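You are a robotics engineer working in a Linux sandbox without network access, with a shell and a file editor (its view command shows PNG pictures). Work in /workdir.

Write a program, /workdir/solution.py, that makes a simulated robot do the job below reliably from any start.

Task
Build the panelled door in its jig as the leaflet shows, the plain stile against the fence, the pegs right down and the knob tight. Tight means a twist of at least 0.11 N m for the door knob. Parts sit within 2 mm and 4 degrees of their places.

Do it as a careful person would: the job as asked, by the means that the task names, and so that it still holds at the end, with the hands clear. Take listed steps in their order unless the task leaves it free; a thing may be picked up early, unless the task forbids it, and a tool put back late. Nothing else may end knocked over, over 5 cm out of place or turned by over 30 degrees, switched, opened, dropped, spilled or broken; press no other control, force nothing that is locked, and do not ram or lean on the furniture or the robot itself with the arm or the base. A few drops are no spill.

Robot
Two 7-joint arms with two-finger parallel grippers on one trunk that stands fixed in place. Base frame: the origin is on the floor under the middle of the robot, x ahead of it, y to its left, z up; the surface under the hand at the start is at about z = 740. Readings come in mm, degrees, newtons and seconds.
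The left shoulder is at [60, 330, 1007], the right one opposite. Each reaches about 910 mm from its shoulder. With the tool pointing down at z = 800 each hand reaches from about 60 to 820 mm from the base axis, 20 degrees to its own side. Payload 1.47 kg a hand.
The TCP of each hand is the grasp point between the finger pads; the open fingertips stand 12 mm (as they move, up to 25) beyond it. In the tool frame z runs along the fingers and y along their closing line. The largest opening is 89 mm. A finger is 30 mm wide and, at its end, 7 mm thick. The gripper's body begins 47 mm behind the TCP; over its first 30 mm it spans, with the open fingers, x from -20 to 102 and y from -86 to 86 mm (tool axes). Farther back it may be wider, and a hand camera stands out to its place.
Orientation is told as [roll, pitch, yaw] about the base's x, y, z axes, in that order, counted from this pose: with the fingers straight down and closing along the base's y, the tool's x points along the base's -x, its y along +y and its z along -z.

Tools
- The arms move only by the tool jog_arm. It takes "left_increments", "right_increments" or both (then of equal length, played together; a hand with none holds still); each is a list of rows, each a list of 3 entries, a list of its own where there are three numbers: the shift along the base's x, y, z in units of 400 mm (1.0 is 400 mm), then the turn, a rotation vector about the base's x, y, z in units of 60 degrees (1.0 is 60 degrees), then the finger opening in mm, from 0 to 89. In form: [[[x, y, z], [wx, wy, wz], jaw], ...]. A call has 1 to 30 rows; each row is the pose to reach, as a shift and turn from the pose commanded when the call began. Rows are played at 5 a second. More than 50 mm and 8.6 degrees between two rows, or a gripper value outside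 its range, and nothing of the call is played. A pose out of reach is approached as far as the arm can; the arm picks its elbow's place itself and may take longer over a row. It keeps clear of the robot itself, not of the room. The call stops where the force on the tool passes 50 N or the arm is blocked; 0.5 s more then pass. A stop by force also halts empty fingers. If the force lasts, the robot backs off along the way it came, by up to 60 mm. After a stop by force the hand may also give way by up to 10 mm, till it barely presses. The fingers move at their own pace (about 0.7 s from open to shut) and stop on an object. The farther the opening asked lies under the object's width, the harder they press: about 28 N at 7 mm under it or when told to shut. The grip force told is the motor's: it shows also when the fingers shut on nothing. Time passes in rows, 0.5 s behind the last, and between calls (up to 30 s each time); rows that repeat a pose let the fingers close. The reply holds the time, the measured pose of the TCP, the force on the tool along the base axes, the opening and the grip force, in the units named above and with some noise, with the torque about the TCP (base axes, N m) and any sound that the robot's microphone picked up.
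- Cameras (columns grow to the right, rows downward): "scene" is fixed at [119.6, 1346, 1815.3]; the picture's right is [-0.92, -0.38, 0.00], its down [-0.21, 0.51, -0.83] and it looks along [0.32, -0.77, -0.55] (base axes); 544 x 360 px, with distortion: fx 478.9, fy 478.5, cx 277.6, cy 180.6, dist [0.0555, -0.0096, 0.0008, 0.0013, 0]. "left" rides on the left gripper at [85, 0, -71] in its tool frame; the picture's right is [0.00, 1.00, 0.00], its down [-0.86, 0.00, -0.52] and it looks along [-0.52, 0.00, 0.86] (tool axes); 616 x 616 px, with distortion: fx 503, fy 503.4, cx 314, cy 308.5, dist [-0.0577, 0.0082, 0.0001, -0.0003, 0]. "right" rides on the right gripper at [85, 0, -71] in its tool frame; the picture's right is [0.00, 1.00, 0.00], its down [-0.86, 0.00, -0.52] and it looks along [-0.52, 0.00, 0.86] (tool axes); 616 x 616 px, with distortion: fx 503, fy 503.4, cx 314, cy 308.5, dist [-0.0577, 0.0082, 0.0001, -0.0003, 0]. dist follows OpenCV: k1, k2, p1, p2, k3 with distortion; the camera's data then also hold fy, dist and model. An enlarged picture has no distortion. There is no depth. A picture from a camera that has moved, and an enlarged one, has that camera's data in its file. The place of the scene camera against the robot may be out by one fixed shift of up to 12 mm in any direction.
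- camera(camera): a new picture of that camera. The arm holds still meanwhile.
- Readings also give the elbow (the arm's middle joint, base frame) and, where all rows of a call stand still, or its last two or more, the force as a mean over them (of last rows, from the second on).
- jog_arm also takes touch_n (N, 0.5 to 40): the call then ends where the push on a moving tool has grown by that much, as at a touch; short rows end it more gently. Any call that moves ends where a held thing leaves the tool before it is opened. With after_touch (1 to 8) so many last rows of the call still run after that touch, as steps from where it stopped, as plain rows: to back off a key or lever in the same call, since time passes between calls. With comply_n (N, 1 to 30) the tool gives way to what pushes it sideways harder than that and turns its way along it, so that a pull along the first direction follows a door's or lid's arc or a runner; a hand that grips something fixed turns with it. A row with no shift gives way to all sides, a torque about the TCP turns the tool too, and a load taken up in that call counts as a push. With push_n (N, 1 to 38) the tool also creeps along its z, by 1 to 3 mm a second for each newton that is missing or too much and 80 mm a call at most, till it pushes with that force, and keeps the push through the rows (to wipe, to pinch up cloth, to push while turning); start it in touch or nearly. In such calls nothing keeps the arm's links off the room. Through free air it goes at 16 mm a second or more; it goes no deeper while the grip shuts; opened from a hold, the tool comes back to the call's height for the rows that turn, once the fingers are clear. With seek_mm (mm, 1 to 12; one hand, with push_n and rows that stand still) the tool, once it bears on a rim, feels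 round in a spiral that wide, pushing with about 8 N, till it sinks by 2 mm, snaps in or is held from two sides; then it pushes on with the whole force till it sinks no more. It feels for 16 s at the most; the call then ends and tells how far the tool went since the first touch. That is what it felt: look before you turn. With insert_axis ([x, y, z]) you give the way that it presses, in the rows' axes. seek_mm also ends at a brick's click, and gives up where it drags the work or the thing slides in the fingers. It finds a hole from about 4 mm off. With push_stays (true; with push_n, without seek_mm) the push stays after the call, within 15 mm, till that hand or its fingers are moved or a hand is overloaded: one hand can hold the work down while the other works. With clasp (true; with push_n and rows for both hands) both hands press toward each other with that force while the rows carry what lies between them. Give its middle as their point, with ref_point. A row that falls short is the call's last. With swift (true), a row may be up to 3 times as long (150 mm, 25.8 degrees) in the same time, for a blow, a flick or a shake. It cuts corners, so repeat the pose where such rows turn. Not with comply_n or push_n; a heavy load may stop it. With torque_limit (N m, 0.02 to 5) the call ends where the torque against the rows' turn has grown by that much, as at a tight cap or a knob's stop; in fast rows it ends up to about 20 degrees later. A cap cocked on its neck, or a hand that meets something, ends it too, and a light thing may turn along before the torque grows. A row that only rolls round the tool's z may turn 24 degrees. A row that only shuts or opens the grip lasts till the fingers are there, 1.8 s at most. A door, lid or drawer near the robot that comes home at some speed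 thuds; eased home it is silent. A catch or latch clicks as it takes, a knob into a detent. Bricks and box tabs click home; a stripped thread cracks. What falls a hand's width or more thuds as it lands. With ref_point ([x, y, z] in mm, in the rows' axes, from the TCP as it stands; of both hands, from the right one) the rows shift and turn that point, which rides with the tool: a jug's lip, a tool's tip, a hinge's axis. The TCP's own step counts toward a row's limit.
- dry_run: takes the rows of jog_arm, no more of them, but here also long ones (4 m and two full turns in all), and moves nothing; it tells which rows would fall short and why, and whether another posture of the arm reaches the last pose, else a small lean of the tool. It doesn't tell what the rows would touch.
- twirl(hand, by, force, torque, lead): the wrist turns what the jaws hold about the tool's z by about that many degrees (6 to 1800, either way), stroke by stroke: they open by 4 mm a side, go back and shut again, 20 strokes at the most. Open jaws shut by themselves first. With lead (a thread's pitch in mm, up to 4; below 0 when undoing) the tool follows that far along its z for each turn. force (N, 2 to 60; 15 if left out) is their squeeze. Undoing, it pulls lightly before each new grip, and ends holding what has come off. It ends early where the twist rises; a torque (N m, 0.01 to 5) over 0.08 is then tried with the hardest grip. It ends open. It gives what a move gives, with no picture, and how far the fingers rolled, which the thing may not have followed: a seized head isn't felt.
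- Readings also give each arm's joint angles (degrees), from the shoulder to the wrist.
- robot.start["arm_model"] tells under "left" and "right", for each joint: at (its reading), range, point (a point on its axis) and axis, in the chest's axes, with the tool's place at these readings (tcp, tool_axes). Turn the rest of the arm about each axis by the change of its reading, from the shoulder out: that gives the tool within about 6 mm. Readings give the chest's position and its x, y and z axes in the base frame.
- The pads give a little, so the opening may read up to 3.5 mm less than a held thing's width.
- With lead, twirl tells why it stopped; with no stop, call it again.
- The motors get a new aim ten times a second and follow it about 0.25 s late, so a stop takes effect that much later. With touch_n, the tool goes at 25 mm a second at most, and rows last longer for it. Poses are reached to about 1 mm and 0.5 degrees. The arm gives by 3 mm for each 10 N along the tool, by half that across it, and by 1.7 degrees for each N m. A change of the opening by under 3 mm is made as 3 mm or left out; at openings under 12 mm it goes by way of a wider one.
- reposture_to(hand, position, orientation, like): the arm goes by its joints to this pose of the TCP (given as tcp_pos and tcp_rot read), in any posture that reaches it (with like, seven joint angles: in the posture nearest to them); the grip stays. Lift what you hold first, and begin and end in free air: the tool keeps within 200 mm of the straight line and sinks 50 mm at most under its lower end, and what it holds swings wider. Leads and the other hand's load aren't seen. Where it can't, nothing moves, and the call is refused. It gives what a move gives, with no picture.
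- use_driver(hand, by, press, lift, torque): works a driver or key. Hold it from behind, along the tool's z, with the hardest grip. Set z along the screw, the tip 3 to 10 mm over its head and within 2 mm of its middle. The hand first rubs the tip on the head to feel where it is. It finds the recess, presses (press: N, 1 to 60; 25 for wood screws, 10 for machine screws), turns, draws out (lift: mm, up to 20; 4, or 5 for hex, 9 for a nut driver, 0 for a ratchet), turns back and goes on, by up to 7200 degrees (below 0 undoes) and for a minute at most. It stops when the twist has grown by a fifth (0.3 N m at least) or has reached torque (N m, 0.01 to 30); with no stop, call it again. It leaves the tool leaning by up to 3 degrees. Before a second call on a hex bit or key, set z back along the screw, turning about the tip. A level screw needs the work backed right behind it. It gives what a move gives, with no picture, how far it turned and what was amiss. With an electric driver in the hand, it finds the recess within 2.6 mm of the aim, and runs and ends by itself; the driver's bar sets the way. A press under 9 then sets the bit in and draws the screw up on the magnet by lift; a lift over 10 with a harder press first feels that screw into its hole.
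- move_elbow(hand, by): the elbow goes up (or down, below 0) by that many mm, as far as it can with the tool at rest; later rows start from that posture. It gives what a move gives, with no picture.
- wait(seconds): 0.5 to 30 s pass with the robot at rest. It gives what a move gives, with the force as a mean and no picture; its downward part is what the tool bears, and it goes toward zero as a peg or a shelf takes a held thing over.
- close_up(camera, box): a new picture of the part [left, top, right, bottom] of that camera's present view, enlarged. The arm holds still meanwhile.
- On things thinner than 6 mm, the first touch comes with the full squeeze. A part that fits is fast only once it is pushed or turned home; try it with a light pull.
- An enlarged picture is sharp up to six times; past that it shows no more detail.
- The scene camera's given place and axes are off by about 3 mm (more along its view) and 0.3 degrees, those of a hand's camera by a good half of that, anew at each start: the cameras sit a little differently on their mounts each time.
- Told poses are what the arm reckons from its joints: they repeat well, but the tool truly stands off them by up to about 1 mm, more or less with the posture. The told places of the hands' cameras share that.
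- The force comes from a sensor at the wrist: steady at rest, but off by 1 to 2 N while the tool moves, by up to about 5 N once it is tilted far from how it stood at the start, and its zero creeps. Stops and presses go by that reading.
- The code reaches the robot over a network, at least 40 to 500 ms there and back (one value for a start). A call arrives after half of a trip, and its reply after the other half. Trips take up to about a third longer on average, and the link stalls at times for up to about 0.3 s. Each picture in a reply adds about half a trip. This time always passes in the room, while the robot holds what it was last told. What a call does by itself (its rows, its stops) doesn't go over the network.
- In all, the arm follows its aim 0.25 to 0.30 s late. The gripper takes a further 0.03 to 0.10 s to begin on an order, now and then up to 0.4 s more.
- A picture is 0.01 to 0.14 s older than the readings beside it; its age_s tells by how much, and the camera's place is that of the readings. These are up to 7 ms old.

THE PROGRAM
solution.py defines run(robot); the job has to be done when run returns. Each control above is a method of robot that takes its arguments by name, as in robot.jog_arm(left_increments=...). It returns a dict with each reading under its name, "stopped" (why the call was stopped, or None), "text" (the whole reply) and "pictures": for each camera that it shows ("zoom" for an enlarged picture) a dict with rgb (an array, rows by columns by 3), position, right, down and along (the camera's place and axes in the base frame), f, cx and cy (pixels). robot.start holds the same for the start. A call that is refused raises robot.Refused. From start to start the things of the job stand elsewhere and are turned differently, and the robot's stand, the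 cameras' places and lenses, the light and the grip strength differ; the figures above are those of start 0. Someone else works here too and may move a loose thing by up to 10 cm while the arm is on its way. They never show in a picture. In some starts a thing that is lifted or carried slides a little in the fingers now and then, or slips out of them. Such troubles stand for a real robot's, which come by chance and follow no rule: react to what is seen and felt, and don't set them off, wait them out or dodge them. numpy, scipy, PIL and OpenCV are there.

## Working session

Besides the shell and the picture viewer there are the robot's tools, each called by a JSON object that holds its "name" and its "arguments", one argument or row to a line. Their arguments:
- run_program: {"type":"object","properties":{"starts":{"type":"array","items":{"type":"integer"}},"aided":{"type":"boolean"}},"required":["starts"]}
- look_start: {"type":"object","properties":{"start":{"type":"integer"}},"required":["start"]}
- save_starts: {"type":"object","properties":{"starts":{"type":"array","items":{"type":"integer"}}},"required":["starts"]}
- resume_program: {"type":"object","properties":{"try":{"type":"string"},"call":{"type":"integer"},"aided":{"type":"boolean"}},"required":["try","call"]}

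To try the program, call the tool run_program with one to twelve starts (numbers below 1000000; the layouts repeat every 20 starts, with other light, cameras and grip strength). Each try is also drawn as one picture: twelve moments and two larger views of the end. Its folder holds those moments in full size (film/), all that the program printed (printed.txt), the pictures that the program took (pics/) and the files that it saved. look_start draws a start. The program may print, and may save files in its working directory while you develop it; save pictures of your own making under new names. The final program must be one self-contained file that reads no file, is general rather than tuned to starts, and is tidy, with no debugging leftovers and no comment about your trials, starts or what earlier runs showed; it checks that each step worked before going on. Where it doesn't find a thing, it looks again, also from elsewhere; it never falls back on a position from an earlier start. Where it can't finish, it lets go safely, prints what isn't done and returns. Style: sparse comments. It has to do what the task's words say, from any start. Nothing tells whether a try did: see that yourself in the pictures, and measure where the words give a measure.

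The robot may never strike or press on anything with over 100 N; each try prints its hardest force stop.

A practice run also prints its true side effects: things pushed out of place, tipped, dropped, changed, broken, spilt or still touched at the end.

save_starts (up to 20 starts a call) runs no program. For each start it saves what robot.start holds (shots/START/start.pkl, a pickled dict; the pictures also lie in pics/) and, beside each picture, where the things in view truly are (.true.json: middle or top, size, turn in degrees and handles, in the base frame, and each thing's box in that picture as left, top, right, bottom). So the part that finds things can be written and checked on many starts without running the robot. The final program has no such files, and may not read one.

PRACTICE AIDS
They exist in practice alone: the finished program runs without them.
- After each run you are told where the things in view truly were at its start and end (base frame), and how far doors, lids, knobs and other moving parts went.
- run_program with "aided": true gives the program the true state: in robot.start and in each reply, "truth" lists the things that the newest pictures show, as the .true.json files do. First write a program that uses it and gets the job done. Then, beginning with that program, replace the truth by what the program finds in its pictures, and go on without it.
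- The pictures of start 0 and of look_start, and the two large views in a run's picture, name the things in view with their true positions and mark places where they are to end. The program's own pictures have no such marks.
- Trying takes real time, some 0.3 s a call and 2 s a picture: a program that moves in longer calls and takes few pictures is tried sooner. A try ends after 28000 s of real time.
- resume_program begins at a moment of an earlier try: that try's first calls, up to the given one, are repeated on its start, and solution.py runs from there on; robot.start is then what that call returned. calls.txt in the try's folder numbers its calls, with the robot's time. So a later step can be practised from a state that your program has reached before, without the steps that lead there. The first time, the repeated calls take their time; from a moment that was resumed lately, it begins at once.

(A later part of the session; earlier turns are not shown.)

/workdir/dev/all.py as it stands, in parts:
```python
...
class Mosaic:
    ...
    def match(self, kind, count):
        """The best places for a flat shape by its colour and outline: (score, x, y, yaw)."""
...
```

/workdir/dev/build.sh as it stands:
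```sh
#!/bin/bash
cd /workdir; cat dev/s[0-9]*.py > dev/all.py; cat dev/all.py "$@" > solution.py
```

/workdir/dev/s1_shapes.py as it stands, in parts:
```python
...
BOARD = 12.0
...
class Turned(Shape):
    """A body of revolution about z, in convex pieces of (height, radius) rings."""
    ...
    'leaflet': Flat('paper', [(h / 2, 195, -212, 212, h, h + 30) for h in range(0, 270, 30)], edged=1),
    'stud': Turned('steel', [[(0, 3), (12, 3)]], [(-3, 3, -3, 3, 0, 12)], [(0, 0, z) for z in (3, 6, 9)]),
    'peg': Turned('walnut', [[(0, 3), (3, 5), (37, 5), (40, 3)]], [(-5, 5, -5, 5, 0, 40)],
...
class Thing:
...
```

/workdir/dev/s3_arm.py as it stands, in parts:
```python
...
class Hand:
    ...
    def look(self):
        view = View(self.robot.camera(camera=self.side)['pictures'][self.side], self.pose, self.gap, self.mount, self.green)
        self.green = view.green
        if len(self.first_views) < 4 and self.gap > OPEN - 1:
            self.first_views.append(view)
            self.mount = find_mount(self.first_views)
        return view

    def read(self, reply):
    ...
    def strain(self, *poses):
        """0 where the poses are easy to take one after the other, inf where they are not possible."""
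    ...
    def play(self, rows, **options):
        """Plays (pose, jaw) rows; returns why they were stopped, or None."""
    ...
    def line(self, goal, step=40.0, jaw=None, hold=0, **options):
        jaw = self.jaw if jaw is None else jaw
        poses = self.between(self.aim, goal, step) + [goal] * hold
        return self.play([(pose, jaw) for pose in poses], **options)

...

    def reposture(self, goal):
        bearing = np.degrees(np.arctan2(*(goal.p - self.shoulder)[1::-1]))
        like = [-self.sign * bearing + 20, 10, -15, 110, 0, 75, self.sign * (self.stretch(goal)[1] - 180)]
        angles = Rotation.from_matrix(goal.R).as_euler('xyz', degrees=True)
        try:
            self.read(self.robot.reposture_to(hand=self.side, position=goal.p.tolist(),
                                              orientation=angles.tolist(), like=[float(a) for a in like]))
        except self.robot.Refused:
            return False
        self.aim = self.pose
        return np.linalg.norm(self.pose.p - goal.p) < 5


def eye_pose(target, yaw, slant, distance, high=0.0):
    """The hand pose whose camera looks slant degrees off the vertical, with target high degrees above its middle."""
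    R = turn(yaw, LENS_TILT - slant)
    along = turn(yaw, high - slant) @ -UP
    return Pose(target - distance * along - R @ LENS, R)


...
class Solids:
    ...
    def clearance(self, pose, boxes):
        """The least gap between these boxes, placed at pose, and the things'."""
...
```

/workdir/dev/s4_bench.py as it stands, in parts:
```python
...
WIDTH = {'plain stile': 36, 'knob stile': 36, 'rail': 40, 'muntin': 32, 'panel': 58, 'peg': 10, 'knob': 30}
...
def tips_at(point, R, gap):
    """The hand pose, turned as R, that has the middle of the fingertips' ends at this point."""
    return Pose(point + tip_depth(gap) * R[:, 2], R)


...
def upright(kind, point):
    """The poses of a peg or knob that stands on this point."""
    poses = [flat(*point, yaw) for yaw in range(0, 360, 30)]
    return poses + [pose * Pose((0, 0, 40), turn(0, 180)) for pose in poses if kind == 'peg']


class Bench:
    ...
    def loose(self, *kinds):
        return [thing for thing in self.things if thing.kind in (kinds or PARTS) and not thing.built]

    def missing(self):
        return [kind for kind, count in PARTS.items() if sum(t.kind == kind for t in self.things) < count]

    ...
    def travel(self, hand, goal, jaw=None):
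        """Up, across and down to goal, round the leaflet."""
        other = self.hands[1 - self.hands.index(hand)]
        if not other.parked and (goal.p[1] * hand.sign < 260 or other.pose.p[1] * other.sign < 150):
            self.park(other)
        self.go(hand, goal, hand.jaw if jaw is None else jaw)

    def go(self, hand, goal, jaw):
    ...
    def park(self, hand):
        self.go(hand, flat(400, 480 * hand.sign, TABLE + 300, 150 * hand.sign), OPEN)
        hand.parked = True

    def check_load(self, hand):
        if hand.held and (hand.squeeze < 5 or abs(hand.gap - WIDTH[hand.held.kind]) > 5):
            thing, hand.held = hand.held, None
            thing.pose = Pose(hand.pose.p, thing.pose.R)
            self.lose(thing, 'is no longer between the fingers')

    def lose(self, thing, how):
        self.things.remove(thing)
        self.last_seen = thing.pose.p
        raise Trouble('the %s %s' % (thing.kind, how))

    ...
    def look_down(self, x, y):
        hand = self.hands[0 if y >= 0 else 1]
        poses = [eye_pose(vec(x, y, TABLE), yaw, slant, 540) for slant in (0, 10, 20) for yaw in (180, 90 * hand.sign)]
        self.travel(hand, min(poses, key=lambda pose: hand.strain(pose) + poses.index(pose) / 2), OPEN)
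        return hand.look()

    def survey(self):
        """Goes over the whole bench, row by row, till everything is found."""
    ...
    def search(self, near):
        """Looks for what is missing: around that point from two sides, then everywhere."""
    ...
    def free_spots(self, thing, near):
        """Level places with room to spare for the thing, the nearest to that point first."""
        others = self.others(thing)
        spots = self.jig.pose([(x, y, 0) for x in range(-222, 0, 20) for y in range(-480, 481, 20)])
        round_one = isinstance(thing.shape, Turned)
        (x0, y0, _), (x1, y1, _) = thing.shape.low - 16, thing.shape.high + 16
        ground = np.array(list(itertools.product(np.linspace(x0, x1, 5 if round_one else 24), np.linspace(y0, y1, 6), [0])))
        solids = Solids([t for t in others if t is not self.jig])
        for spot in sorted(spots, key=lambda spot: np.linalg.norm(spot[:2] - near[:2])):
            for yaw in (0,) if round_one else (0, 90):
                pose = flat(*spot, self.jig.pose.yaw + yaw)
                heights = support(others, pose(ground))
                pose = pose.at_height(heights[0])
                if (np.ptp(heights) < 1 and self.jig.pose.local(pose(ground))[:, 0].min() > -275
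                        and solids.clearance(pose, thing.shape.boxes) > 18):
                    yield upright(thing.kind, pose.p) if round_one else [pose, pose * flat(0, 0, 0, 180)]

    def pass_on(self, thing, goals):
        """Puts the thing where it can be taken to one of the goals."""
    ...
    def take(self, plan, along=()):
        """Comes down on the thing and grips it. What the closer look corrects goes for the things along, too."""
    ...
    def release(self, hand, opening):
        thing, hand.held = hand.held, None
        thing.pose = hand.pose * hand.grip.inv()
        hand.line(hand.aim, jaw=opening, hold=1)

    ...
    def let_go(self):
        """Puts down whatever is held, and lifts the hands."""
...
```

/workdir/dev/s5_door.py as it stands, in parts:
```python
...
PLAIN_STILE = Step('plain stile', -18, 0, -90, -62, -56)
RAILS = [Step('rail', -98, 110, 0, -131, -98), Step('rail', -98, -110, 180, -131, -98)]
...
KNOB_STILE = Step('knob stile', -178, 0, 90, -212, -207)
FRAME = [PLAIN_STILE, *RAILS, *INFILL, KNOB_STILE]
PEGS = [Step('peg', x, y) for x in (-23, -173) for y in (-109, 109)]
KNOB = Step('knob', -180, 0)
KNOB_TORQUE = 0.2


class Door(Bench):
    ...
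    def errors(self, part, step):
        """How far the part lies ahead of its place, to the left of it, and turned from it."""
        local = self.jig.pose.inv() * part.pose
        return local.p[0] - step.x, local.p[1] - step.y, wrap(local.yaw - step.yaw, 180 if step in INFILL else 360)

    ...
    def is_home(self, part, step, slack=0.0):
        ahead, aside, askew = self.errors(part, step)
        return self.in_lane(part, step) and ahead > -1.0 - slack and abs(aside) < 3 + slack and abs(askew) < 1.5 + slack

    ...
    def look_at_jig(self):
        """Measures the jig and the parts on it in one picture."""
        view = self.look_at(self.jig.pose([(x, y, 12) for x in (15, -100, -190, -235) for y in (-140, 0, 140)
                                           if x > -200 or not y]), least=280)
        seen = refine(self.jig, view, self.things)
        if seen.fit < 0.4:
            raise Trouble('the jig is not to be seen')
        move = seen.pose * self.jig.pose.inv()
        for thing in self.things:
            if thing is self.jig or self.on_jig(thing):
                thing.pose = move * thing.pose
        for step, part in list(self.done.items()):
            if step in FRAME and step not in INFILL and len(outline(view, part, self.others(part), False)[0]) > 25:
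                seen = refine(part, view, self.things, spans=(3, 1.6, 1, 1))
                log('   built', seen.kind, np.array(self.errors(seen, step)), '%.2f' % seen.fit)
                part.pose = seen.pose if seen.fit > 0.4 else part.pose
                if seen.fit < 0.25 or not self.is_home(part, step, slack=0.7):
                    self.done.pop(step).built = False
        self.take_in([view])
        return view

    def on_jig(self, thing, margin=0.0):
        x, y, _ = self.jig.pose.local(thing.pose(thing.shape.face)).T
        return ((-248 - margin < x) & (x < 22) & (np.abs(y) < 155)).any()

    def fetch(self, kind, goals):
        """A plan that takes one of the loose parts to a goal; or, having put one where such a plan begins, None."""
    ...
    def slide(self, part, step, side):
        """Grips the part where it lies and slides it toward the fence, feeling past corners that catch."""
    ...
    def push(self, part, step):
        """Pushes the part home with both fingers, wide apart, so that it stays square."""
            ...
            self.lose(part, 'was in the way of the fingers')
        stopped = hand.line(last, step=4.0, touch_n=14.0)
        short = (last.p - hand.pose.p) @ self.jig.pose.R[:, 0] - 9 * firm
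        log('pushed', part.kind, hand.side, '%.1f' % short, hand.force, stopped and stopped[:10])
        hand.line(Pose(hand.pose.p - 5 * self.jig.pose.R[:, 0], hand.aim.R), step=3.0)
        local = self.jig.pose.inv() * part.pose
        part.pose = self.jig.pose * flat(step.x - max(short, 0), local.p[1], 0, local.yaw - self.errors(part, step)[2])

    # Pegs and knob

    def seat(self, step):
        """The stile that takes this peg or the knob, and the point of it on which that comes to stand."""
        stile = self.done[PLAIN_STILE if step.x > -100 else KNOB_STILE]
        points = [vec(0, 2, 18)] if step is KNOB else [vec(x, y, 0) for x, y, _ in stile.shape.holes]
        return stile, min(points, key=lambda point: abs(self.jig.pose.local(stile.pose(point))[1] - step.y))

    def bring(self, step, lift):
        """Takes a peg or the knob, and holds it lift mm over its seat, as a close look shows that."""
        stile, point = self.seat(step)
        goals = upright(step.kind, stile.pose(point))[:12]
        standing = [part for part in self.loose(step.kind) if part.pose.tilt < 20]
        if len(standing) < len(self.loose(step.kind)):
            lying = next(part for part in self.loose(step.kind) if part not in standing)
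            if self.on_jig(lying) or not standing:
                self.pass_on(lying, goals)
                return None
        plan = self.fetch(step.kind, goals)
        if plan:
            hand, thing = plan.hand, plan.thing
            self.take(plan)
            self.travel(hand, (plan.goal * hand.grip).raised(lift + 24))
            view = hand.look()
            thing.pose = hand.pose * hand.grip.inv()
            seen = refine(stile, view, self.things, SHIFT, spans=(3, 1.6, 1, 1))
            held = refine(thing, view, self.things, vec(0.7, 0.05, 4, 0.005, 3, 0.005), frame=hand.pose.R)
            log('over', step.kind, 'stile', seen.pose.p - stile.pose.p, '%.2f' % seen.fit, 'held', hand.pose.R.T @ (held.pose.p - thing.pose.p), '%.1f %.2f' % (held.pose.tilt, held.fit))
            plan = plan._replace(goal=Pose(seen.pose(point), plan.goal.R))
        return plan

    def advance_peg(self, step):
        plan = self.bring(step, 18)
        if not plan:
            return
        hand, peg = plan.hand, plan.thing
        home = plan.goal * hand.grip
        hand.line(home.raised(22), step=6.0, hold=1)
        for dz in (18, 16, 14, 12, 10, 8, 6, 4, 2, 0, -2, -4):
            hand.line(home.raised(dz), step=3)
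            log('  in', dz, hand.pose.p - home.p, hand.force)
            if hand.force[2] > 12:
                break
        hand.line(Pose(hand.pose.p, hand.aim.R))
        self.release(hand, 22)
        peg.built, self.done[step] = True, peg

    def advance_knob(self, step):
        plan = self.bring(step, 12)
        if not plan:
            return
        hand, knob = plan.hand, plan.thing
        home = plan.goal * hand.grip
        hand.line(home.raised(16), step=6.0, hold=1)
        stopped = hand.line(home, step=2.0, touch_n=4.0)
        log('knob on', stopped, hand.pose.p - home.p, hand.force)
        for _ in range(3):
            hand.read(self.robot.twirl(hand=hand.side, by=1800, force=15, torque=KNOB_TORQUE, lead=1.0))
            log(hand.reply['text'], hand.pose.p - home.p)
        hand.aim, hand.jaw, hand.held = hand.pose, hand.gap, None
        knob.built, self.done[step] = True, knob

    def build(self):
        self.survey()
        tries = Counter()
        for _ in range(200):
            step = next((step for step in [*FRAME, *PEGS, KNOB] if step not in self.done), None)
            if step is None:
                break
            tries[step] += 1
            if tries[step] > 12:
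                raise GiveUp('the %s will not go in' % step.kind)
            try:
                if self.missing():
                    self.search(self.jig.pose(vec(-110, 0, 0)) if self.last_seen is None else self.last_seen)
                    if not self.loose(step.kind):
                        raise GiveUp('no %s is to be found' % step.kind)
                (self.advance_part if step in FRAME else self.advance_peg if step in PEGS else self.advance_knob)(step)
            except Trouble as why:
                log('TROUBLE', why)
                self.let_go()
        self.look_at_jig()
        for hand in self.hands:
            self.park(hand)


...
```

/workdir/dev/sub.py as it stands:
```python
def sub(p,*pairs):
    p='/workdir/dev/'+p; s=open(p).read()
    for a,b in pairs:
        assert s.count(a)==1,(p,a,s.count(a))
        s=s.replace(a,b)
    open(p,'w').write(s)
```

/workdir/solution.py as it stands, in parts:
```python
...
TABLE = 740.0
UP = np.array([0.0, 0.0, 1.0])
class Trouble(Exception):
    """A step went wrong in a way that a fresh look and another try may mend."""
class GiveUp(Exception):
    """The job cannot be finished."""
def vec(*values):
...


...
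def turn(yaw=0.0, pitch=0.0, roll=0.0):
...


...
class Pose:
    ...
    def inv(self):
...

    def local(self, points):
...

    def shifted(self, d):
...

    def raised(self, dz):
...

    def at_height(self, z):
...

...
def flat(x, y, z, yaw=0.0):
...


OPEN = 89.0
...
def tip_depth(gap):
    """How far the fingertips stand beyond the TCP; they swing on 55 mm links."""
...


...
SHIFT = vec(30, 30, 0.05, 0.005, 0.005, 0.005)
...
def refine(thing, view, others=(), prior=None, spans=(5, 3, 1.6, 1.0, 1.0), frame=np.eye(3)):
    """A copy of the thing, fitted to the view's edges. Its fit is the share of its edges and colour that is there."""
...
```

View /workdir/tmp/a.png

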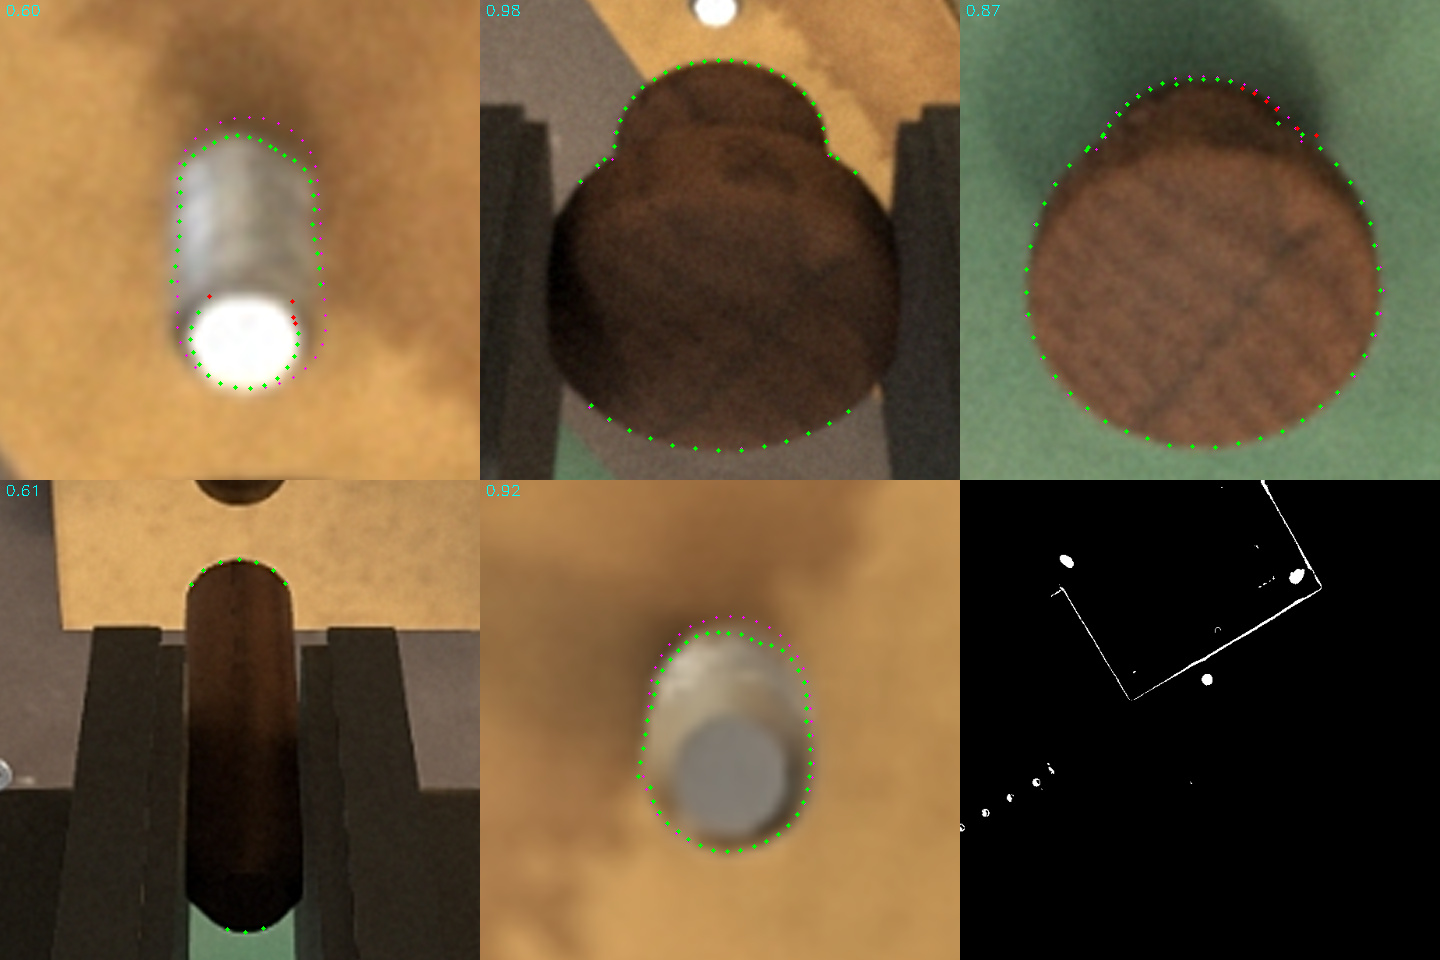

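```bash
cd /workdir && python3 - <<'E'
import sys; sys.path.insert(0,'dev')
from sub import sub
sub('s1_shapes.py',("Turned('steel', [[(0, 3), (12, 3)]]","Turned('steel', [[(0.5, 2.8), (11, 2.8), (12, 2.2)]]"))
sub('s3_arm.py',("""    def reposture(self, goal):""","""    def twirl(self, by, **options):
        self.read(self.robot.twirl(hand=self.side, by=by, **options))
        self.aim, self.jaw = self.pose, self.gap
        return self.reply['fingers rolled'], self.reply['stopped']

    def reposture(self, goal):"""))
sub('s4_bench.py',("""        poses = [eye_pose(vec(x, y, TABLE), yaw, slant, 540) for slant in (0, 10, 20) for yaw in (180, 90 * hand.sign)]
        self.travel(hand, min(poses, key=lambda pose: hand.strain(pose) + poses.index(pose) / 2), OPEN)
        return hand.look()
""","""        poses = [eye_pose(vec(x - short, y, TABLE), yaw, slant, distance) for short in (0, 70, 140)
                 for distance in (540, 440) for slant in (0, 10, 20, 30) for yaw in (180, 90 * hand.sign)]
        self.travel(hand, min(poses, key=lambda pose: hand.strain(pose) + poses.index(pose) / 3), OPEN)
        return hand.look()
"""),
("""                if (np.ptp(heights) < 1 and self.jig.pose.local(pose(ground))[:, 0].min() > -275
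                        and solids.clearance(pose, thing.shape.boxes) > 18):
""","""                # What is round may roll: it is kept off the jig and well away from the bench's edge.
                if round_one and (heights[0] > TABLE or self.jig.pose.local(spot)[0] < -190):
                    continue
                if (np.ptp(heights) < 1 and self.jig.pose.local(pose(ground))[:, 0].min() > -275
                        and solids.clearance(pose, thing.shape.boxes) > 18):
"""))
s=open('dev/s5_door.py').read()
s=s[:s.index("    # Pegs and knob")]+'''    # Pegs and knob

    def seat(self, step):
        """The stile that takes this peg or the knob, and the point of it on which that comes to stand."""
        stile = self.done[PLAIN_STILE if step.x > -100 else KNOB_STILE]
        points = [STUD] if step is KNOB else [vec(x, y, 0) for x, y, _ in stile.shape.holes]
        return stile, min(points, key=lambda point: abs(self.jig.pose.local(stile.pose(point))[1] - step.y))

    def bring(self, step):
        """Takes a peg or the knob over its seat. Returns the hand, and its pose for the thing right down."""
        stile, point = self.seat(step)
        goals = upright(step.kind, stile.pose(point))[:12]
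        lying = [part for part in self.loose(step.kind) if part.pose.tilt > 20]
        if lying and (self.on_jig(lying[0]) or len(lying) == len(self.loose(step.kind))):
            self.pass_on(lying[0], goals)
            return None, None
        plan = self.fetch(step.kind, goals)
        if not plan:
            return None, None
        hand, thing = plan.hand, plan.thing
        self.take(plan)
        self.travel(hand, (plan.goal * hand.grip).raised(RIM[step.kind] + 24))
        view = hand.look()
        thing.pose = hand.pose * hand.grip.inv()
        held = refine(thing, view, self.things, vec(0.7, 0.05, 4, 0.005, 3, 0.005), frame=hand.pose.R)
        seen = refine(stile, view, self.things, SHIFT, spans=(3, 1.6, 1, 1))
        log('over', step.kind, 'stile', seen.pose.p - stile.pose.p, '%.2f' % seen.fit, 'held', hand.pose.R.T @ (held.pose.p - thing.pose.p), '%.1f %.2f' % (held.pose.tilt, held.fit))
        if held.fit > 0.4 and np.linalg.norm(held.pose.p - thing.pose.p) > 1.5:
            hand.grip = held.pose.inv() * hand.pose
        if seen.fit < 0.4:
            raise Trouble('the %s is not where it was' % stile.kind)
        seat = Thing('stud', Pose(seen.pose(point), seen.pose.R))
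        if step is KNOB:
            stud = refine(seat, view, (), vec(3, 0.05, 0.05, 0.005, 0.005, 0.005), (3, 1.6, 1, 1), seen.pose.R)
            log('  stud', stud.pose.p - seat.pose.p, '%.2f' % stud.fit)
            seat = stud if stud.fit > 0.4 else seat
        return hand, Pose(seat.pose.p, plan.goal.R) * hand.grip

    def feel_in(self, hand, home):
        """Lowers the peg or knob into its seat and lets go. Where it meets the rim, it tries the places round about."""
        thing = hand.held
        rim, pitch = RIM[thing.kind], 2.2 if thing.kind == 'peg' else 1.1
        for offset in AROUND:
            aim = home.shifted(pitch * offset)
            hand.line(aim.raised(rim + 4), step=3.0, touch_n=4.0)
            hand.line(aim.raised(-3), step=2.5, touch_n=4.0)
            log('  feel', pitch * offset, hand.pose.p - home.p)
            if hand.pose.p[2] > home.p[2] + rim - 3:
                # A twist under light pressure lets a chamfer slide.
                foot = Pose(hand.pose.p - 3 * UP, aim.R) * hand.grip.inv()
                hand.play([(foot * flat(0, 0, 0, twist) * hand.grip, hand.jaw) for twist in (0, 6, 12, 18, 12, 6, 0)])
                hand.line(hand.aim.raised(3))
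                log('  twist', hand.pose.p - home.p)
                if hand.pose.p[2] < home.p[2] + rim - 1.8:
                    hand.line(aim.raised(-3), step=2.5, touch_n=4.0)
            self.check_load(hand)
            height = hand.pose.p[2] - home.p[2]
            if height < rim - 3:
                if thing.kind == 'knob' and height < THREAD - 3:
                    break
                self.release(hand, WIDTH[thing.kind] + 12)
                thing.pose = flat(*thing.pose.p)
                return thing
            hand.line(hand.aim.at_height(home.p[2] + max(height, rim) + 4))
        raise Trouble('the %s does not find its seat' % thing.kind)

    def press_on(self, hand, thing, force):
        """Presses on top of the thing with shut fingers, and so feels how high it stands."""
        top = tips_at(thing.pose(thing.shape.high * UP), hand.aim.R, 0)
        hand.line(top.raised(8), step=10.0)
        hand.line(hand.aim, jaw=0)
        touched = hand.line(top.raised(-22), step=2.5, touch_n=force)
        sunk = top.p[2] - hand.pose.p[2] + 3 * np.sin(np.radians(top.tilt))
        hand.line(hand.aim.raised(15))
        if not touched:
            self.lose(thing, 'is not under the fingers')
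        thing.pose = thing.pose.raised(-sunk)

    def fit_peg(self, step):
        hand, home = self.bring(step)
        if hand:
            peg = self.feel_in(hand, home)
            for force in (8.0, 30.0):
                self.press_on(hand, peg, force)
                log('  pressed', '%.1f' % (peg.pose.p[2] - TABLE - BOARD))
                if abs(peg.pose.p[2] - TABLE - BOARD) < 1.5:
                    peg.built, self.done[step] = True, peg
                    return
            raise Trouble('the peg does not go right down')

    def fit_knob(self, step):
        hand, home = self.bring(step)
        if not hand:
            return
        knob = self.feel_in(hand, home)
        # From here on the knob is on its thread, and lifting it would lift the door.
        knob.built, self.done[step] = True, knob
        stile, point = self.seat(step)
        axis = vec(*knob.pose.p[:2], stile.pose(point)[2])
        turned, stopped = 0.0, None
        while not stopped and turned < 10 * 360:
            # The hand wanders as it twirls, so it is set back over the stud after each turn.
            hand.line(tips_at(axis + (12 + max(THREAD - turned / 360, 0)) * UP, turn(hand.aim.yaw), WIDTH['knob']), step=4.0)
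            rolled, stopped = hand.twirl(360, force=15, torque=TIGHT, lead=1.0)
            turned += max(rolled, 90)
            log('  twirl', rolled, stopped, hand.pose.p - axis)
        knob.pose = flat(*axis[:2], hand.pose.p[2] - tip_depth(WIDTH['knob']) - 12)
        knob.pose = flat(*axis + THREAD * UP)
        hand.aim = hand.pose
        self.press_on(hand, knob, 5.0)
        log('  knob', '%.1f' % (knob.pose.p[2] - axis[2]))
        if 'torque' not in (stopped or '') or knob.pose.p[2] > axis[2] + 1.5:
            raise GiveUp('the knob does not come tight')

    def square_up(self):
        """The twist on the knob shifts the door, so the door is led back to its place by the knob."""
        stile, knob = self.done[KNOB_STILE], self.done[KNOB]
        for allowed in (0.9, 1.1, 1.3, 1.5, 1.8):
            self.look_at_jig()
            ahead, aside, askew = self.errors(stile, KNOB_STILE)
            wide = max(abs(self.errors(self.done[step], step)[1]) for step in (*RAILS, KNOB_STILE))
            log('square', np.array([ahead, aside, askew, wide]))
            if max(wide, 2.3 * abs(askew) - ahead) < allowed:
                return
            knob.pose = flat(*stile.pose(STUD))
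            options = [(hand, tips_at(knob.pose(12 * UP), turn(self.jig.pose.yaw + yaw), WIDTH['knob']))
                       for hand in self.hands for yaw in (90, -90)]
            hand, at = min(options, key=lambda pair: pair[0].strain(pair[1]) + np.linalg.norm(pair[0].aim.p - pair[1].p) / 500)
            if abs(aside) > 0.6:
                self.travel(hand, at.raised(20), 44)
                hand.line(at, step=5.0, touch_n=4.0)
                hand.line(at, jaw=20)
                place = self.jig.pose * flat(KNOB_STILE.x + 1.5, 0, 0, KNOB_STILE.yaw)
                hand.line(place * stile.pose.inv() * at, step=1.5, hold=1)
                hand.line(hand.aim, jaw=44, hold=1)
                stile.pose = place
            self.push(stile, KNOB_STILE)
        raise GiveUp('the door does not sit square in the jig')

    def build(self):
        self.survey()
        tries = Counter()
        while len(self.done) < len(STEPS):
            step = next(step for step in STEPS if step not in self.done)
            tries[step] += 1
            if tries[step] > 14:
                raise GiveUp('the %s does not go in' % step.kind)
            try:
                if self.missing():
                    self.search(self.jig.pose(vec(-110, 0, 0)) if self.last_seen is None else self.last_seen)
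                    if not self.loose(step.kind):
                        raise GiveUp('no %s is to be found' % step.kind)
                (self.advance_part if step in FRAME else self.fit_peg if step in PEGS else self.fit_knob)(step)
            except Trouble as why:
                log('TROUBLE', why)
                self.let_go()
        self.square_up()


def run(robot):
    door = Door(robot)
    try:
        door.build()
        print('The door is built.')
    except (GiveUp, Trouble, robot.Refused) as why:
        print('Not finished: %s. Not done: %s.' % (why, ', '.join(step.kind for step in STEPS if step not in door.done) or 'the last check'))
        door.let_go()
    for hand in door.hands:
        door.park(hand)
'''
s=s.replace("""KNOB_TORQUE = 0.2
""","""STEPS = [*FRAME, *PEGS, KNOB]

STUD = vec(0, 2, 18)
# How far above its seat a peg or the knob stands on the rim, and the knob on the start of its thread.
RIM = {'peg': 18.0, 'knob': 12.0}
THREAD = 6.0
TIGHT = 0.2
AROUND = [radius * turn(angle + 30 * ring)[:, 0] for ring, radius in enumerate((0, 1, 1.75, 2.1))
          for angle in range(0, 360 if radius else 1, 60)]
""")
s=s.replace("""                if seen.fit < 0.25 or not self.is_home(part, step, slack=0.7):
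                    self.done.pop(step).built = False
""","""                pegged = any(peg in self.done for peg in PEGS)
                if not pegged and (seen.fit < 0.25 or not self.is_home(part, step, 0.7 if step is KNOB_STILE else 3)):
                    self.done.pop(step).built = False
""")
s=s.replace("        knob.pose = flat(*axis[:2], hand.pose.p[2] - tip_depth(WIDTH['knob']) - 12)\n","").replace("        hand.aim = hand.pose\n        self.press_on","        self.press_on")
open('dev/s5_door.py','w').write(s)
E
cat > tmp/x.py <<'E'


def log(*a):
    print(*a)
np.set_printoptions(suppress=True, precision=1)
_run = run
def run(robot):
    try:
        _run(robot)
    finally:
        print(' ' * 2100)
E
dev/build.sh tmp/x.py; python3 -c "import ast;ast.parse(open('solution.py').read())"
```

```text
(no output)
```

{"name": "run_program", "arguments": {
  "starts": [0,1,3,4,5,6]
}}

```text
start 0: the program ran to its end; ended at 811 s after 313 calls; force stops 0; side effects: none; picture: runs/020_start0/film.png
truly, at the start (base frame, mm): plain stile middle [640.0, 216.0, 749.0], turned -7.0 degrees; knob stile middle [631.0, -198.0, 755.0], turned 2.0 degrees; muntin middle [703.0, -523.0, 749.0], turned -157.0 degrees; door rail middle [685.0, 285.0, 749.0], turned 90.0 degrees; door panel middle [749.0, 373.0, 748.0], turned 8.0 degrees; door rail middle [710.0, -272.0, 749.0], turned -81.0 degrees; door panel middle [813.0, -363.0, 748.0], turned -179.0 degrees; walnut peg middle [620.0, 382.0, 760.0], turned 33.0 degrees; walnut peg middle [530.0, 370.0, 764.0], turned -90.0 degrees; walnut peg middle [530.0, 330.0, 764.0], turned -90.0 degrees; walnut peg middle [530.0, 290.0, 764.0], turned -90.0 degrees; door knob middle [493.0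, -260.0, 754.0], turned 19.0 degrees
truly, at the end (base frame, mm): plain stile middle [735.0, 0.0, 761.0], turned -90.0 degrees; knob stile middle [575.0, -1.0, 767.0], turned 90.0 degrees; muntin middle [655.0, -1.0, 761.0], turned -90.0 degrees; door rail middle [655.0, 109.0, 761.0], turned 90.0 degrees; door panel middle [695.0, -1.0, 760.0], turned -90.0 degrees; door rail middle [655.0, -111.0, 761.0], turned -90.0 degrees; door panel middle [616.0, -1.0, 760.0], turned -90.0 degrees; walnut peg middle [730.0, 109.0, 772.0], turned 4.0 degrees; walnut peg middle [579.0, 108.0, 772.0], turned -123.0 degrees
l 360.0 None [ 0.1  0.3 40. ]
  twirl 360.0 None [ 0.   0.7 39.6]
  twirl 360.0 None [ 0.1 -0.5 37.7]
  twirl 330.0 the twist at the wrist rose to the torque asked for [-0.5  0.3 37.1]
  knob -0.1
   built plain stile [ 1.2 -0.2  0.2] 0.23
   built rail [ 0.9 -0.1  0.2] 1.00
   built rail [0.4 0.2 0.4] 1.00
   built knob stile [ 0.1 -0.6  0.3] 0.99
square [ 0.1 -0.6  0.3  0.6]
The door is built.

start 1: the program ran to its end; ended at 862 s after 338 calls; force stops 0; side effects: none; picture: runs/020_start1/film.png
truly, at the start (base frame, mm): plain stile middle [441.0, 111.0, 749.0], turned -179.0 degrees; knob stile middle [508.0, -320.0, 755.0], turned -8.0 degrees; muntin middle [513.0, -574.0, 749.0], turned -6.0 degrees; door rail middle [568.0, 183.0, 749.0], turned -99.0 degrees; door panel middle [565.0, 282.0, 748.0], turned 1.0 degrees; door rail middle [333.0, -197.0, 749.0], turned 180.0 degrees; door panel middle [442.0, -454.0, 748.0], turned -10.0 degrees; walnut peg middle [372.0, 383.0, 760.0], turned -36.0 degrees; walnut peg middle [380.0, 270.0, 764.0], turned -90.0 degrees; walnut peg middle [380.0, 230.0, 764.0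], turned -90.0 degrees; walnut peg middle [380.0, 190.0, 764.0], turned -90.0 degrees; door knob middle [320.0, -369.0, 754.0], turned 135.0 degrees; leaflet middle [776.0, -180.0, 873.0], turned -95.0 degrees
truly, at the end (base frame, mm): plain stile middle [585.0, -101.0, 761.0], turned -90.0 degrees; knob stile middle [425.0, -100.0, 767.0], turned 90.0 degrees; muntin middle [505.0, -101.0, 761.0], turned 90.0 degrees; door rail middle [505.0, 9.0, 761.0], turned 90.0 degrees; door panel middle [544.0, -101.0, 760.0], turned -90.0 degrees; door rail middle [505.0, -211.0, 761.0], turned -90.0 degrees; door panel middle [466.0, -101.0, 760.0], turned 90.0 degrees; walnut peg middle [430.0, -210.0, 772.0], turned -101.0 degrees; walnut peg middle [430.0, 8.0, 772.0], turned -124.0 degrees; walnut peg middle [580.0, -210.0, 772.0], turned -169.0 degrees; walnut peg middle [580.0, 8.0, 772.0], turned -123.0 degrees; door knob middle [423.0, -100.0, 784.0], turned 167.0 degrees
ilt rail [ 2.4 -0.5 -0.2] 1.00
   built rail [ 0.9 -0.7 -0. ] 1.00
   built knob stile [-1.3 -0.6  0.5] 0.99
square [-1.3 -0.6  0.5  0.7]
pushed knob stile right 0.8 [-1.6  0.5 -0.5] stopped in
   built plain stile [ 0.1  1.5 -0. ] 0.87
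   built rail [ 1.3 -0.2 -0. ] 0.87
   built rail [ 0.9 -0.2 -0.2] 0.99
   built knob stile [ 0.5  0.1 -0.2] 0.99
square [ 0.5  0.1 -0.2  0.2]
The door is built.

start 3: the program ran to its end; ended at 943 s after 310 calls; force stops 0; side effects: none; picture: runs/020_start3/film.png
truly, at the start (base frame, mm): plain stile middle [390.0, 200.0, 749.0], turned 179.0 degrees; knob stile middle [433.0, -242.0, 755.0], turned -3.0 degrees; muntin middle [473.0, -437.0, 749.0], turned 174.0 degrees; door rail middle [558.0, 302.0, 749.0], turned -103.0 degrees; door panel middle [505.0, 413.0, 748.0], turned 10.0 degrees; door rail middle [483.0, -540.0, 749.0], turned 104.0 degrees; door panel middle [485.0, -341.0, 748.0], turned 176.0 degrees; walnut peg middle [359.0, 381.0, 760.0], turned -47.0 degrees; walnut peg middle [330.0, 330.0, 764.0], turned -90.0 degrees; walnut peg middle [381.0, 277.0, 760.0], turned 4.0 degrees; door knob middle [339.0, -350.0, 754.0], turned 38.0 degrees; leaflet middle [734.0, -134.0, 873.0], turned -83.0 degrees
truly, at the end (base frame, mm): plain stile middle [535.0, -1.0, 761.0], turned -90.0 degrees; knob stile middle [375.0, 0.0, 767.0], turned 90.0 degrees; muntin middle [455.0, -1.0, 761.0], turned -90.0 degrees; door rail middle [455.0, -111.0, 761.0], turned -90.0 degrees; door panel middle [494.0, -1.0, 760.0], turned -90.0 degrees; door rail middle [455.0, 109.0, 761.0], turned 90.0 degrees; door panel middle [416.0, -1.0, 760.0], turned -90.0 degrees; walnut peg middle [380.0, 108.0, 772.0], turned -159.0 degrees; walnut peg middle [530.0, 108.0, 772.0], turned -79.0 degrees; walnut peg middle [380.0, -110.0, 772.0], turned -146.0 degrees; walnut peg middle [531.0, -110.0, 772.0], turned -34.0 degrees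; door knob middle [373.0, 0.0, 784.0], turned 101.0 degrees
eft -1.0 [-11.7   0.5   1.5] fell short
go left fell short (407.7, 479.9, 1040.3 | yaw 150.1, tilt 0.4) (400.0, 480.0, 1040.0 | yaw 150.0, tilt 0.0) [72.0, -66.1, -55.5, 119.2, -50.9, 104.6, -5.9]
   built plain stile [0.5 1.3 0. ] 0.58
   built rail [-0.3 -0.9 -0.1] 1.00
   built rail [ 0.7 -0.6  0.1] 0.99
   built knob stile [ 0.1 -0.4  0.1] 1.00
square [ 0.1 -0.4  0.1  0.9]
The door is built.

start 4: the program ran to its end; ended at 757 s after 293 calls; force stops 0; side effects: none; picture: runs/020_start4/film.png
truly, at the start (base frame, mm): plain stile middle [489.0, 157.0, 749.0], turned 7.0 degrees; knob stile middle [508.0, -267.0, 755.0], turned 174.0 degrees; muntin middle [481.0, -535.0, 749.0], turned -10.0 degrees; door rail middle [543.0, 230.0, 749.0], turned 88.0 degrees; door panel middle [631.0, 339.0, 748.0], turned 20.0 degrees; door rail middle [535.0, -335.0, 749.0], turned -90.0 degrees; door panel middle [538.0, -425.0, 748.0], turned -11.0 degrees; walnut peg middle [452.0, 422.0, 760.0], turned -39.0 degrees; walnut peg middle [380.0, 320.0, 764.0], turned -90.0 degrees; walnut peg middle [380.0, 280.0, 764.0], turned -90.0 degrees; walnut peg middle [380.0, 240.0, 764.0], turned -90.0 degrees; door knob middle [375.0, -364.0, 754.0], turned -57.0 degrees; leaflet middle [820.0, -40.0, 873.0], turned -98.0 degrees
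truly, at the end (base frame, mm): plain stile middle [585.0, -50.0, 761.0], turned -90.0 degrees; knob stile middle [425.0, -50.0, 767.0], turned 90.0 degrees; muntin middle [505.0, -50.0, 761.0], turned 90.0 degrees; door rail middle [505.0, 60.0, 761.0], turned 90.0 degrees; door panel middle [466.0, -49.0, 760.0], turned -90.0 degrees; door rail middle [505.0, -160.0, 761.0], turned -90.0 degrees; door panel middle [544.0, -49.0, 760.0], turned 90.0 degrees; walnut peg middle [431.0, -159.0, 772.0], turned -101.0 degrees; walnut peg middle [580.0, 59.0, 772.0], turned -123.0 degrees; walnut peg middle [430.0, 59.0, 772.0], turned -123.0 degrees; walnut peg middle [581.0, -159.0, 772.0], turned -123.0 degrees; door knob middle [423.0, -50.0, 784.0], turned -24.0 degrees
ilt rail [-0.3  0.2  0.3] 1.00
   built rail [-0.   0.3  0.2] 1.00
   built knob stile [-0.8 -0.3  0.5] 0.99
square [-0.8 -0.3  0.5  0.3]
pushed knob stile right 0.9 [-0.9  0.1  0.4] stopped in
   built plain stile [ 0.   1.4 -0. ] 0.83
   built rail [-0.5  0.1  0.1] 0.99
   built rail [-0.1  0.  -0. ] 0.99
   built knob stile [-0.  -0.4  0.1] 1.00
square [-0.  -0.4  0.1  0.4]
The door is built.

start 5: the program ran to its end; ended at 962 s after 369 calls; force stops 0; side effects: none; picture: runs/020_start5/film.png
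truly, at the start (base frame, mm): plain stile middle [545.0, 264.0, 749.0], turned -1.0 degrees; knob stile middle [437.0, -171.0, 755.0], turned -177.0 degrees; muntin middle [601.0, -394.0, 749.0], turned -3.0 degrees; door rail middle [526.0, 343.0, 749.0], turned 93.0 degrees; door panel middle [581.0, 443.0, 748.0], turned 16.0 degrees; door rail middle [515.0, -234.0, 749.0], turned -92.0 degrees; door panel middle [522.0, -316.0, 748.0], turned 2.0 degrees; walnut peg middle [428.0, 556.0, 760.0], turned -162.0 degrees; walnut peg middle [380.0, 420.0, 764.0], turned -90.0 degrees; walnut peg middle [380.0, 380.0, 764.0], turned -90.0 degrees; walnut peg middle [380.0, 340.0, 764.0], turned -90.0 degrees; door knob middle [319.0, -318.0, 754.0], turned 156.0 degrees; leaflet middle [818.0, 2.0, 873.0], turned -82.0 degrees
truly, at the end (base frame, mm): plain stile middle [585.0, 50.0, 761.0], turned -90.0 degrees; knob stile middle [425.0, 50.0, 767.0], turned 90.0 degrees; muntin middle [505.0, 50.0, 761.0], turned 90.0 degrees; door rail middle [505.0, 160.0, 761.0], turned 90.0 degrees; door panel middle [466.0, 50.0, 760.0], turned -90.0 degrees; door rail middle [505.0, -60.0, 761.0], turned -90.0 degrees; door panel middle [544.0, 50.0, 760.0], turned 90.0 degrees; walnut peg middle [430.0, -59.0, 772.0], turned 101.0 degrees; walnut peg middle [580.0, -59.0, 772.0], turned -82.0 degrees; walnut peg middle [580.0, 159.0, 772.0], turned -123.0 degrees; walnut peg middle [430.0, 159.0, 772.0], turned -124.0 degrees; door knob middle [423.0, 50.0, 784.0], turned -173.0 degrees
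uilt rail [ 0.3  1.5 -0.1] 0.99
   built rail [ 0.9  0.6 -0.2] 0.99
   built knob stile [-0.2  0.6 -0.2] 0.98
square [-0.2  0.6 -0.2  1.5]
pushed knob stile left 0.4 [-1.5 -0.1  1.4] stopped in
   built plain stile [ 0.2  2.6 -0.1] 0.79
   built rail [ 0.3  1.3 -0.1] 1.00
   built rail [ 1.3  0.5 -0.2] 0.99
   built knob stile [-0.2  0.4 -0.2] 0.98
square [-0.2  0.4 -0.2  1.3]
The door is built.

start 6: the program ran to its end; ended at 708 s after 295 calls; force stops 0; side effects: none; picture: runs/020_start6/film.png
truly, at the start (base frame, mm): plain stile middle [478.0, 208.0, 749.0], turned -4.0 degrees; knob stile middle [490.0, -178.0, 755.0], turned 179.0 degrees; muntin middle [654.0, -495.0, 749.0], turned 178.0 degrees; door rail middle [570.0, 308.0, 749.0], turned 109.0 degrees; door panel middle [601.0, 473.0, 748.0], turned 80.0 degrees; door rail middle [521.0, -288.0, 749.0], turned -86.0 degrees; door panel middle [500.0, -369.0, 748.0], turned -2.0 degrees; walnut peg middle [481.0, 528.0, 760.0], turned -83.0 degrees; walnut peg middle [526.0, 475.0, 760.0], turned -114.0 degrees; walnut peg middle [380.0, 330.0, 764.0], turned -90.0 degrees; walnut peg middle [380.0, 290.0, 764.0], turned -90.0 degrees; door knob middle [466.0, -229.0, 754.0], turned -177.0 degrees; leaflet middle [802.0, -61.0, 873.0], turned -97.0 degrees
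truly, at the end (base frame, mm): plain stile middle [585.0, 0.0, 761.0], turned -90.0 degrees; knob stile middle [426.0, 0.0, 767.0], turned 90.0 degrees; muntin middle [505.0, 0.0, 761.0], turned -90.0 degrees; door rail middle [505.0, 110.0, 761.0], turned 90.0 degrees; door panel middle [467.0, 0.0, 760.0], turned 90.0 degrees; door rail middle [505.0, -110.0, 761.0], turned -90.0 degrees; door panel middle [544.0, 0.0, 760.0], turned 90.0 degrees; walnut peg middle [430.0, 109.0, 772.0], turned -146.0 degrees; door knob middle [424.0, 0.0, 784.0], turned -140.0 degrees

   built rail [-0.1  0.4 -0.2] 1.00
   built rail [-0.2  0.4  0.1] 1.00
   built knob stile [-0.9  0.5  0.5] 0.95
square [-0.9  0.5  0.5  0.5]
pushed knob stile right -0.6 [-1.1  0.4 -0.3] stopped in
   built plain stile [ 0.2  1.  -0. ] 0.76
   built rail [ 0.1  0.1 -0. ] 1.00
   built rail [-0.5  0.1  0. ] 0.99
   built knob stile [0.7 0.3 0.1] 0.99
square [0.7 0.3 0.1 0.3]
The door is built.
```

```bash
cd /workdir && cat > dev/digest.sh <<'E'
#!/bin/bash
for d in /workdir/runs/$1_start*; do echo "== $(basename $d)"; grep -v "^found\|^   built\|^  twirl 360\|^HOME\|^ *$" $d/printed.txt | awk '
/^take/ { if (match($0,/fit [0-9.]+/)) { f=substr($0,RSTART+4,4)+0; n=$NF+0; if (f<0.7 || (n>6 && $2!="peg") || n>12) print; } next }
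/^set/ { if ($0 !~ /stopped/) print; next }
/^lane|^slid/ { next }
/^pushed/ { if ($0 ~ /fell/) print; next }
/^over/ { f=$NF+0; if (f<0.45) print; next }
/^  feel \[0. 0. 0.\]/ { z=$NF+0; if ($(NF)=="]") z=$(NF-1)+0; if (z>7) print; next }
/^  pressed/ { if ($2>0.9 || $2<-0.9) print; next }
{ print }' | cut -c1-${2:-150}; done
E
chmod +x dev/digest.sh; dev/digest.sh 020
```

```text
== 020_start0
TROUBLE the plain stile is no longer between the fingers
  caught -209.7 -207.2 [-1.4  0.4  2.7] -0.00
pass on peg (529.1, 290.4, 744.0 | yaw -0.0, tilt 0.0)
go left fell short (561.9, -120.3, 843.3 | yaw 138.8, tilt 12.0) (566.8, -176.5, 801.8 | yaw 135.0, tilt 12.0) [175.4, -78.3, -93.3, 81.1, -84.7, 78.8
take knob (493.1, -260.3, 740.0 | yaw -0.0, tilt 0.0) right fit 0.69 [-0.5  0.2 -0. ] (0.0, 0.0, 37.8 | yaw -150.0, tilt 0.0) 42 2.6
  stud [ 0.  -1.3 -0. ] 0.77
  twirl 330.0 the twist at the wrist rose to the torque asked for [-0.5  0.3 37.1]
  knob -0.1
square [ 0.1 -0.6  0.3  0.6]
The door is built.
== 020_start1
came down (563.4, 281.8, 771.6 | yaw -178.7, tilt 0.4) (563.8, 281.9, 763.3 | yaw -178.8, tilt 0.0)
TROUBLE the panel was in the way of the fingers
  caught -220.8 -217.8 [-2.1  0.   3.3] 0.07
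TROUBLE the peg is no longer between the fingers
  pressed -1.0
  pressed -1.0
  stud [ 0.   0.1 -0. ] 0.75
  twirl 308.0 the twist at the wrist rose to the torque asked for [-0.5  1.4 37.9]
  knob 0.0
square [-1.3 -0.6  0.5  0.7]
square [ 0.5  0.1 -0.2  0.2]
The door is built.
== 020_start3
  stud [0.  0.1 0. ] 0.73
  twirl 1.0 the twist at the wrist rose to the torque asked for [-0.9  0.4 37.1]
  knob 0.3
square [-0.9 -0.5  0.5  1.1]
square [ 1.  -0.8  0.2  1.6]
pushed knob stile left -1.0 [-11.7   0.5   1.5] fell short
go left fell short (407.7, 479.9, 1040.3 | yaw 150.1, tilt 0.4) (400.0, 480.0, 1040.0 | yaw 150.0, tilt 0.0) [72.0, -66.1, -55.5, 119.2, -50.9, 104.6,
square [ 0.1 -0.4  0.1  0.9]
The door is built.
== 020_start4
  caught -191.2 -187.9 [-1.6  0.   3. ] 0.06
  stud [ 0.  -0.4 -0. ] 0.73
  twirl 1.0 the twist at the wrist rose to the torque asked for [-0.9  0.2 35.9]
  knob 0.3
square [-0.8 -0.3  0.5  0.3]
square [-0.  -0.4  0.1  0.4]
The door is built.
== 020_start5
take panel (521.2, -316.7, 740.0 | yaw 1.9, tilt 0.0) right fit 0.00 [0. 0. 0.] (0.0, 0.0, 23.3 | yaw 180.0, tilt 0.0) 70 0.2
TROUBLE the panel is not where it was
  caught -173.5 -173.5 [-6.5 -0.8  4.7] -0.36
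  caught -181.6 -179.8 [-1.6 -0.7  2.9] 0.04
  caught -180.5 -180.5 [-6.  -1.9  5.6] 0.45
TROUBLE the peg is no longer between the fingers
  stud [ 0.   1.9 -0. ] 0.75
  twirl 310.0 the twist at the wrist rose to the torque asked for [-0.9 -1.2 37.2]
  knob 0.3
square [-1.7  1.1  0.5  1.1]
square [-0.2  0.5 -0.1  1.4]
square [-0.2  0.6 -0.2  1.5]
square [-0.2  0.4 -0.2  1.3]
The door is built.
== 020_start6
TROUBLE the muntin is no longer between the fingers
  pressed 1.2
  pressed 1.0
  pressed 1.0
  stud [0.  1.9 0. ] 0.90
  twirl 320.0 the twist at the wrist rose to the torque asked for [-0.6  0.4 37.1]
  knob -0.0
square [-0.9  0.5  0.5  0.5]
square [0.7 0.3 0.1 0.3]
The door is built.
```

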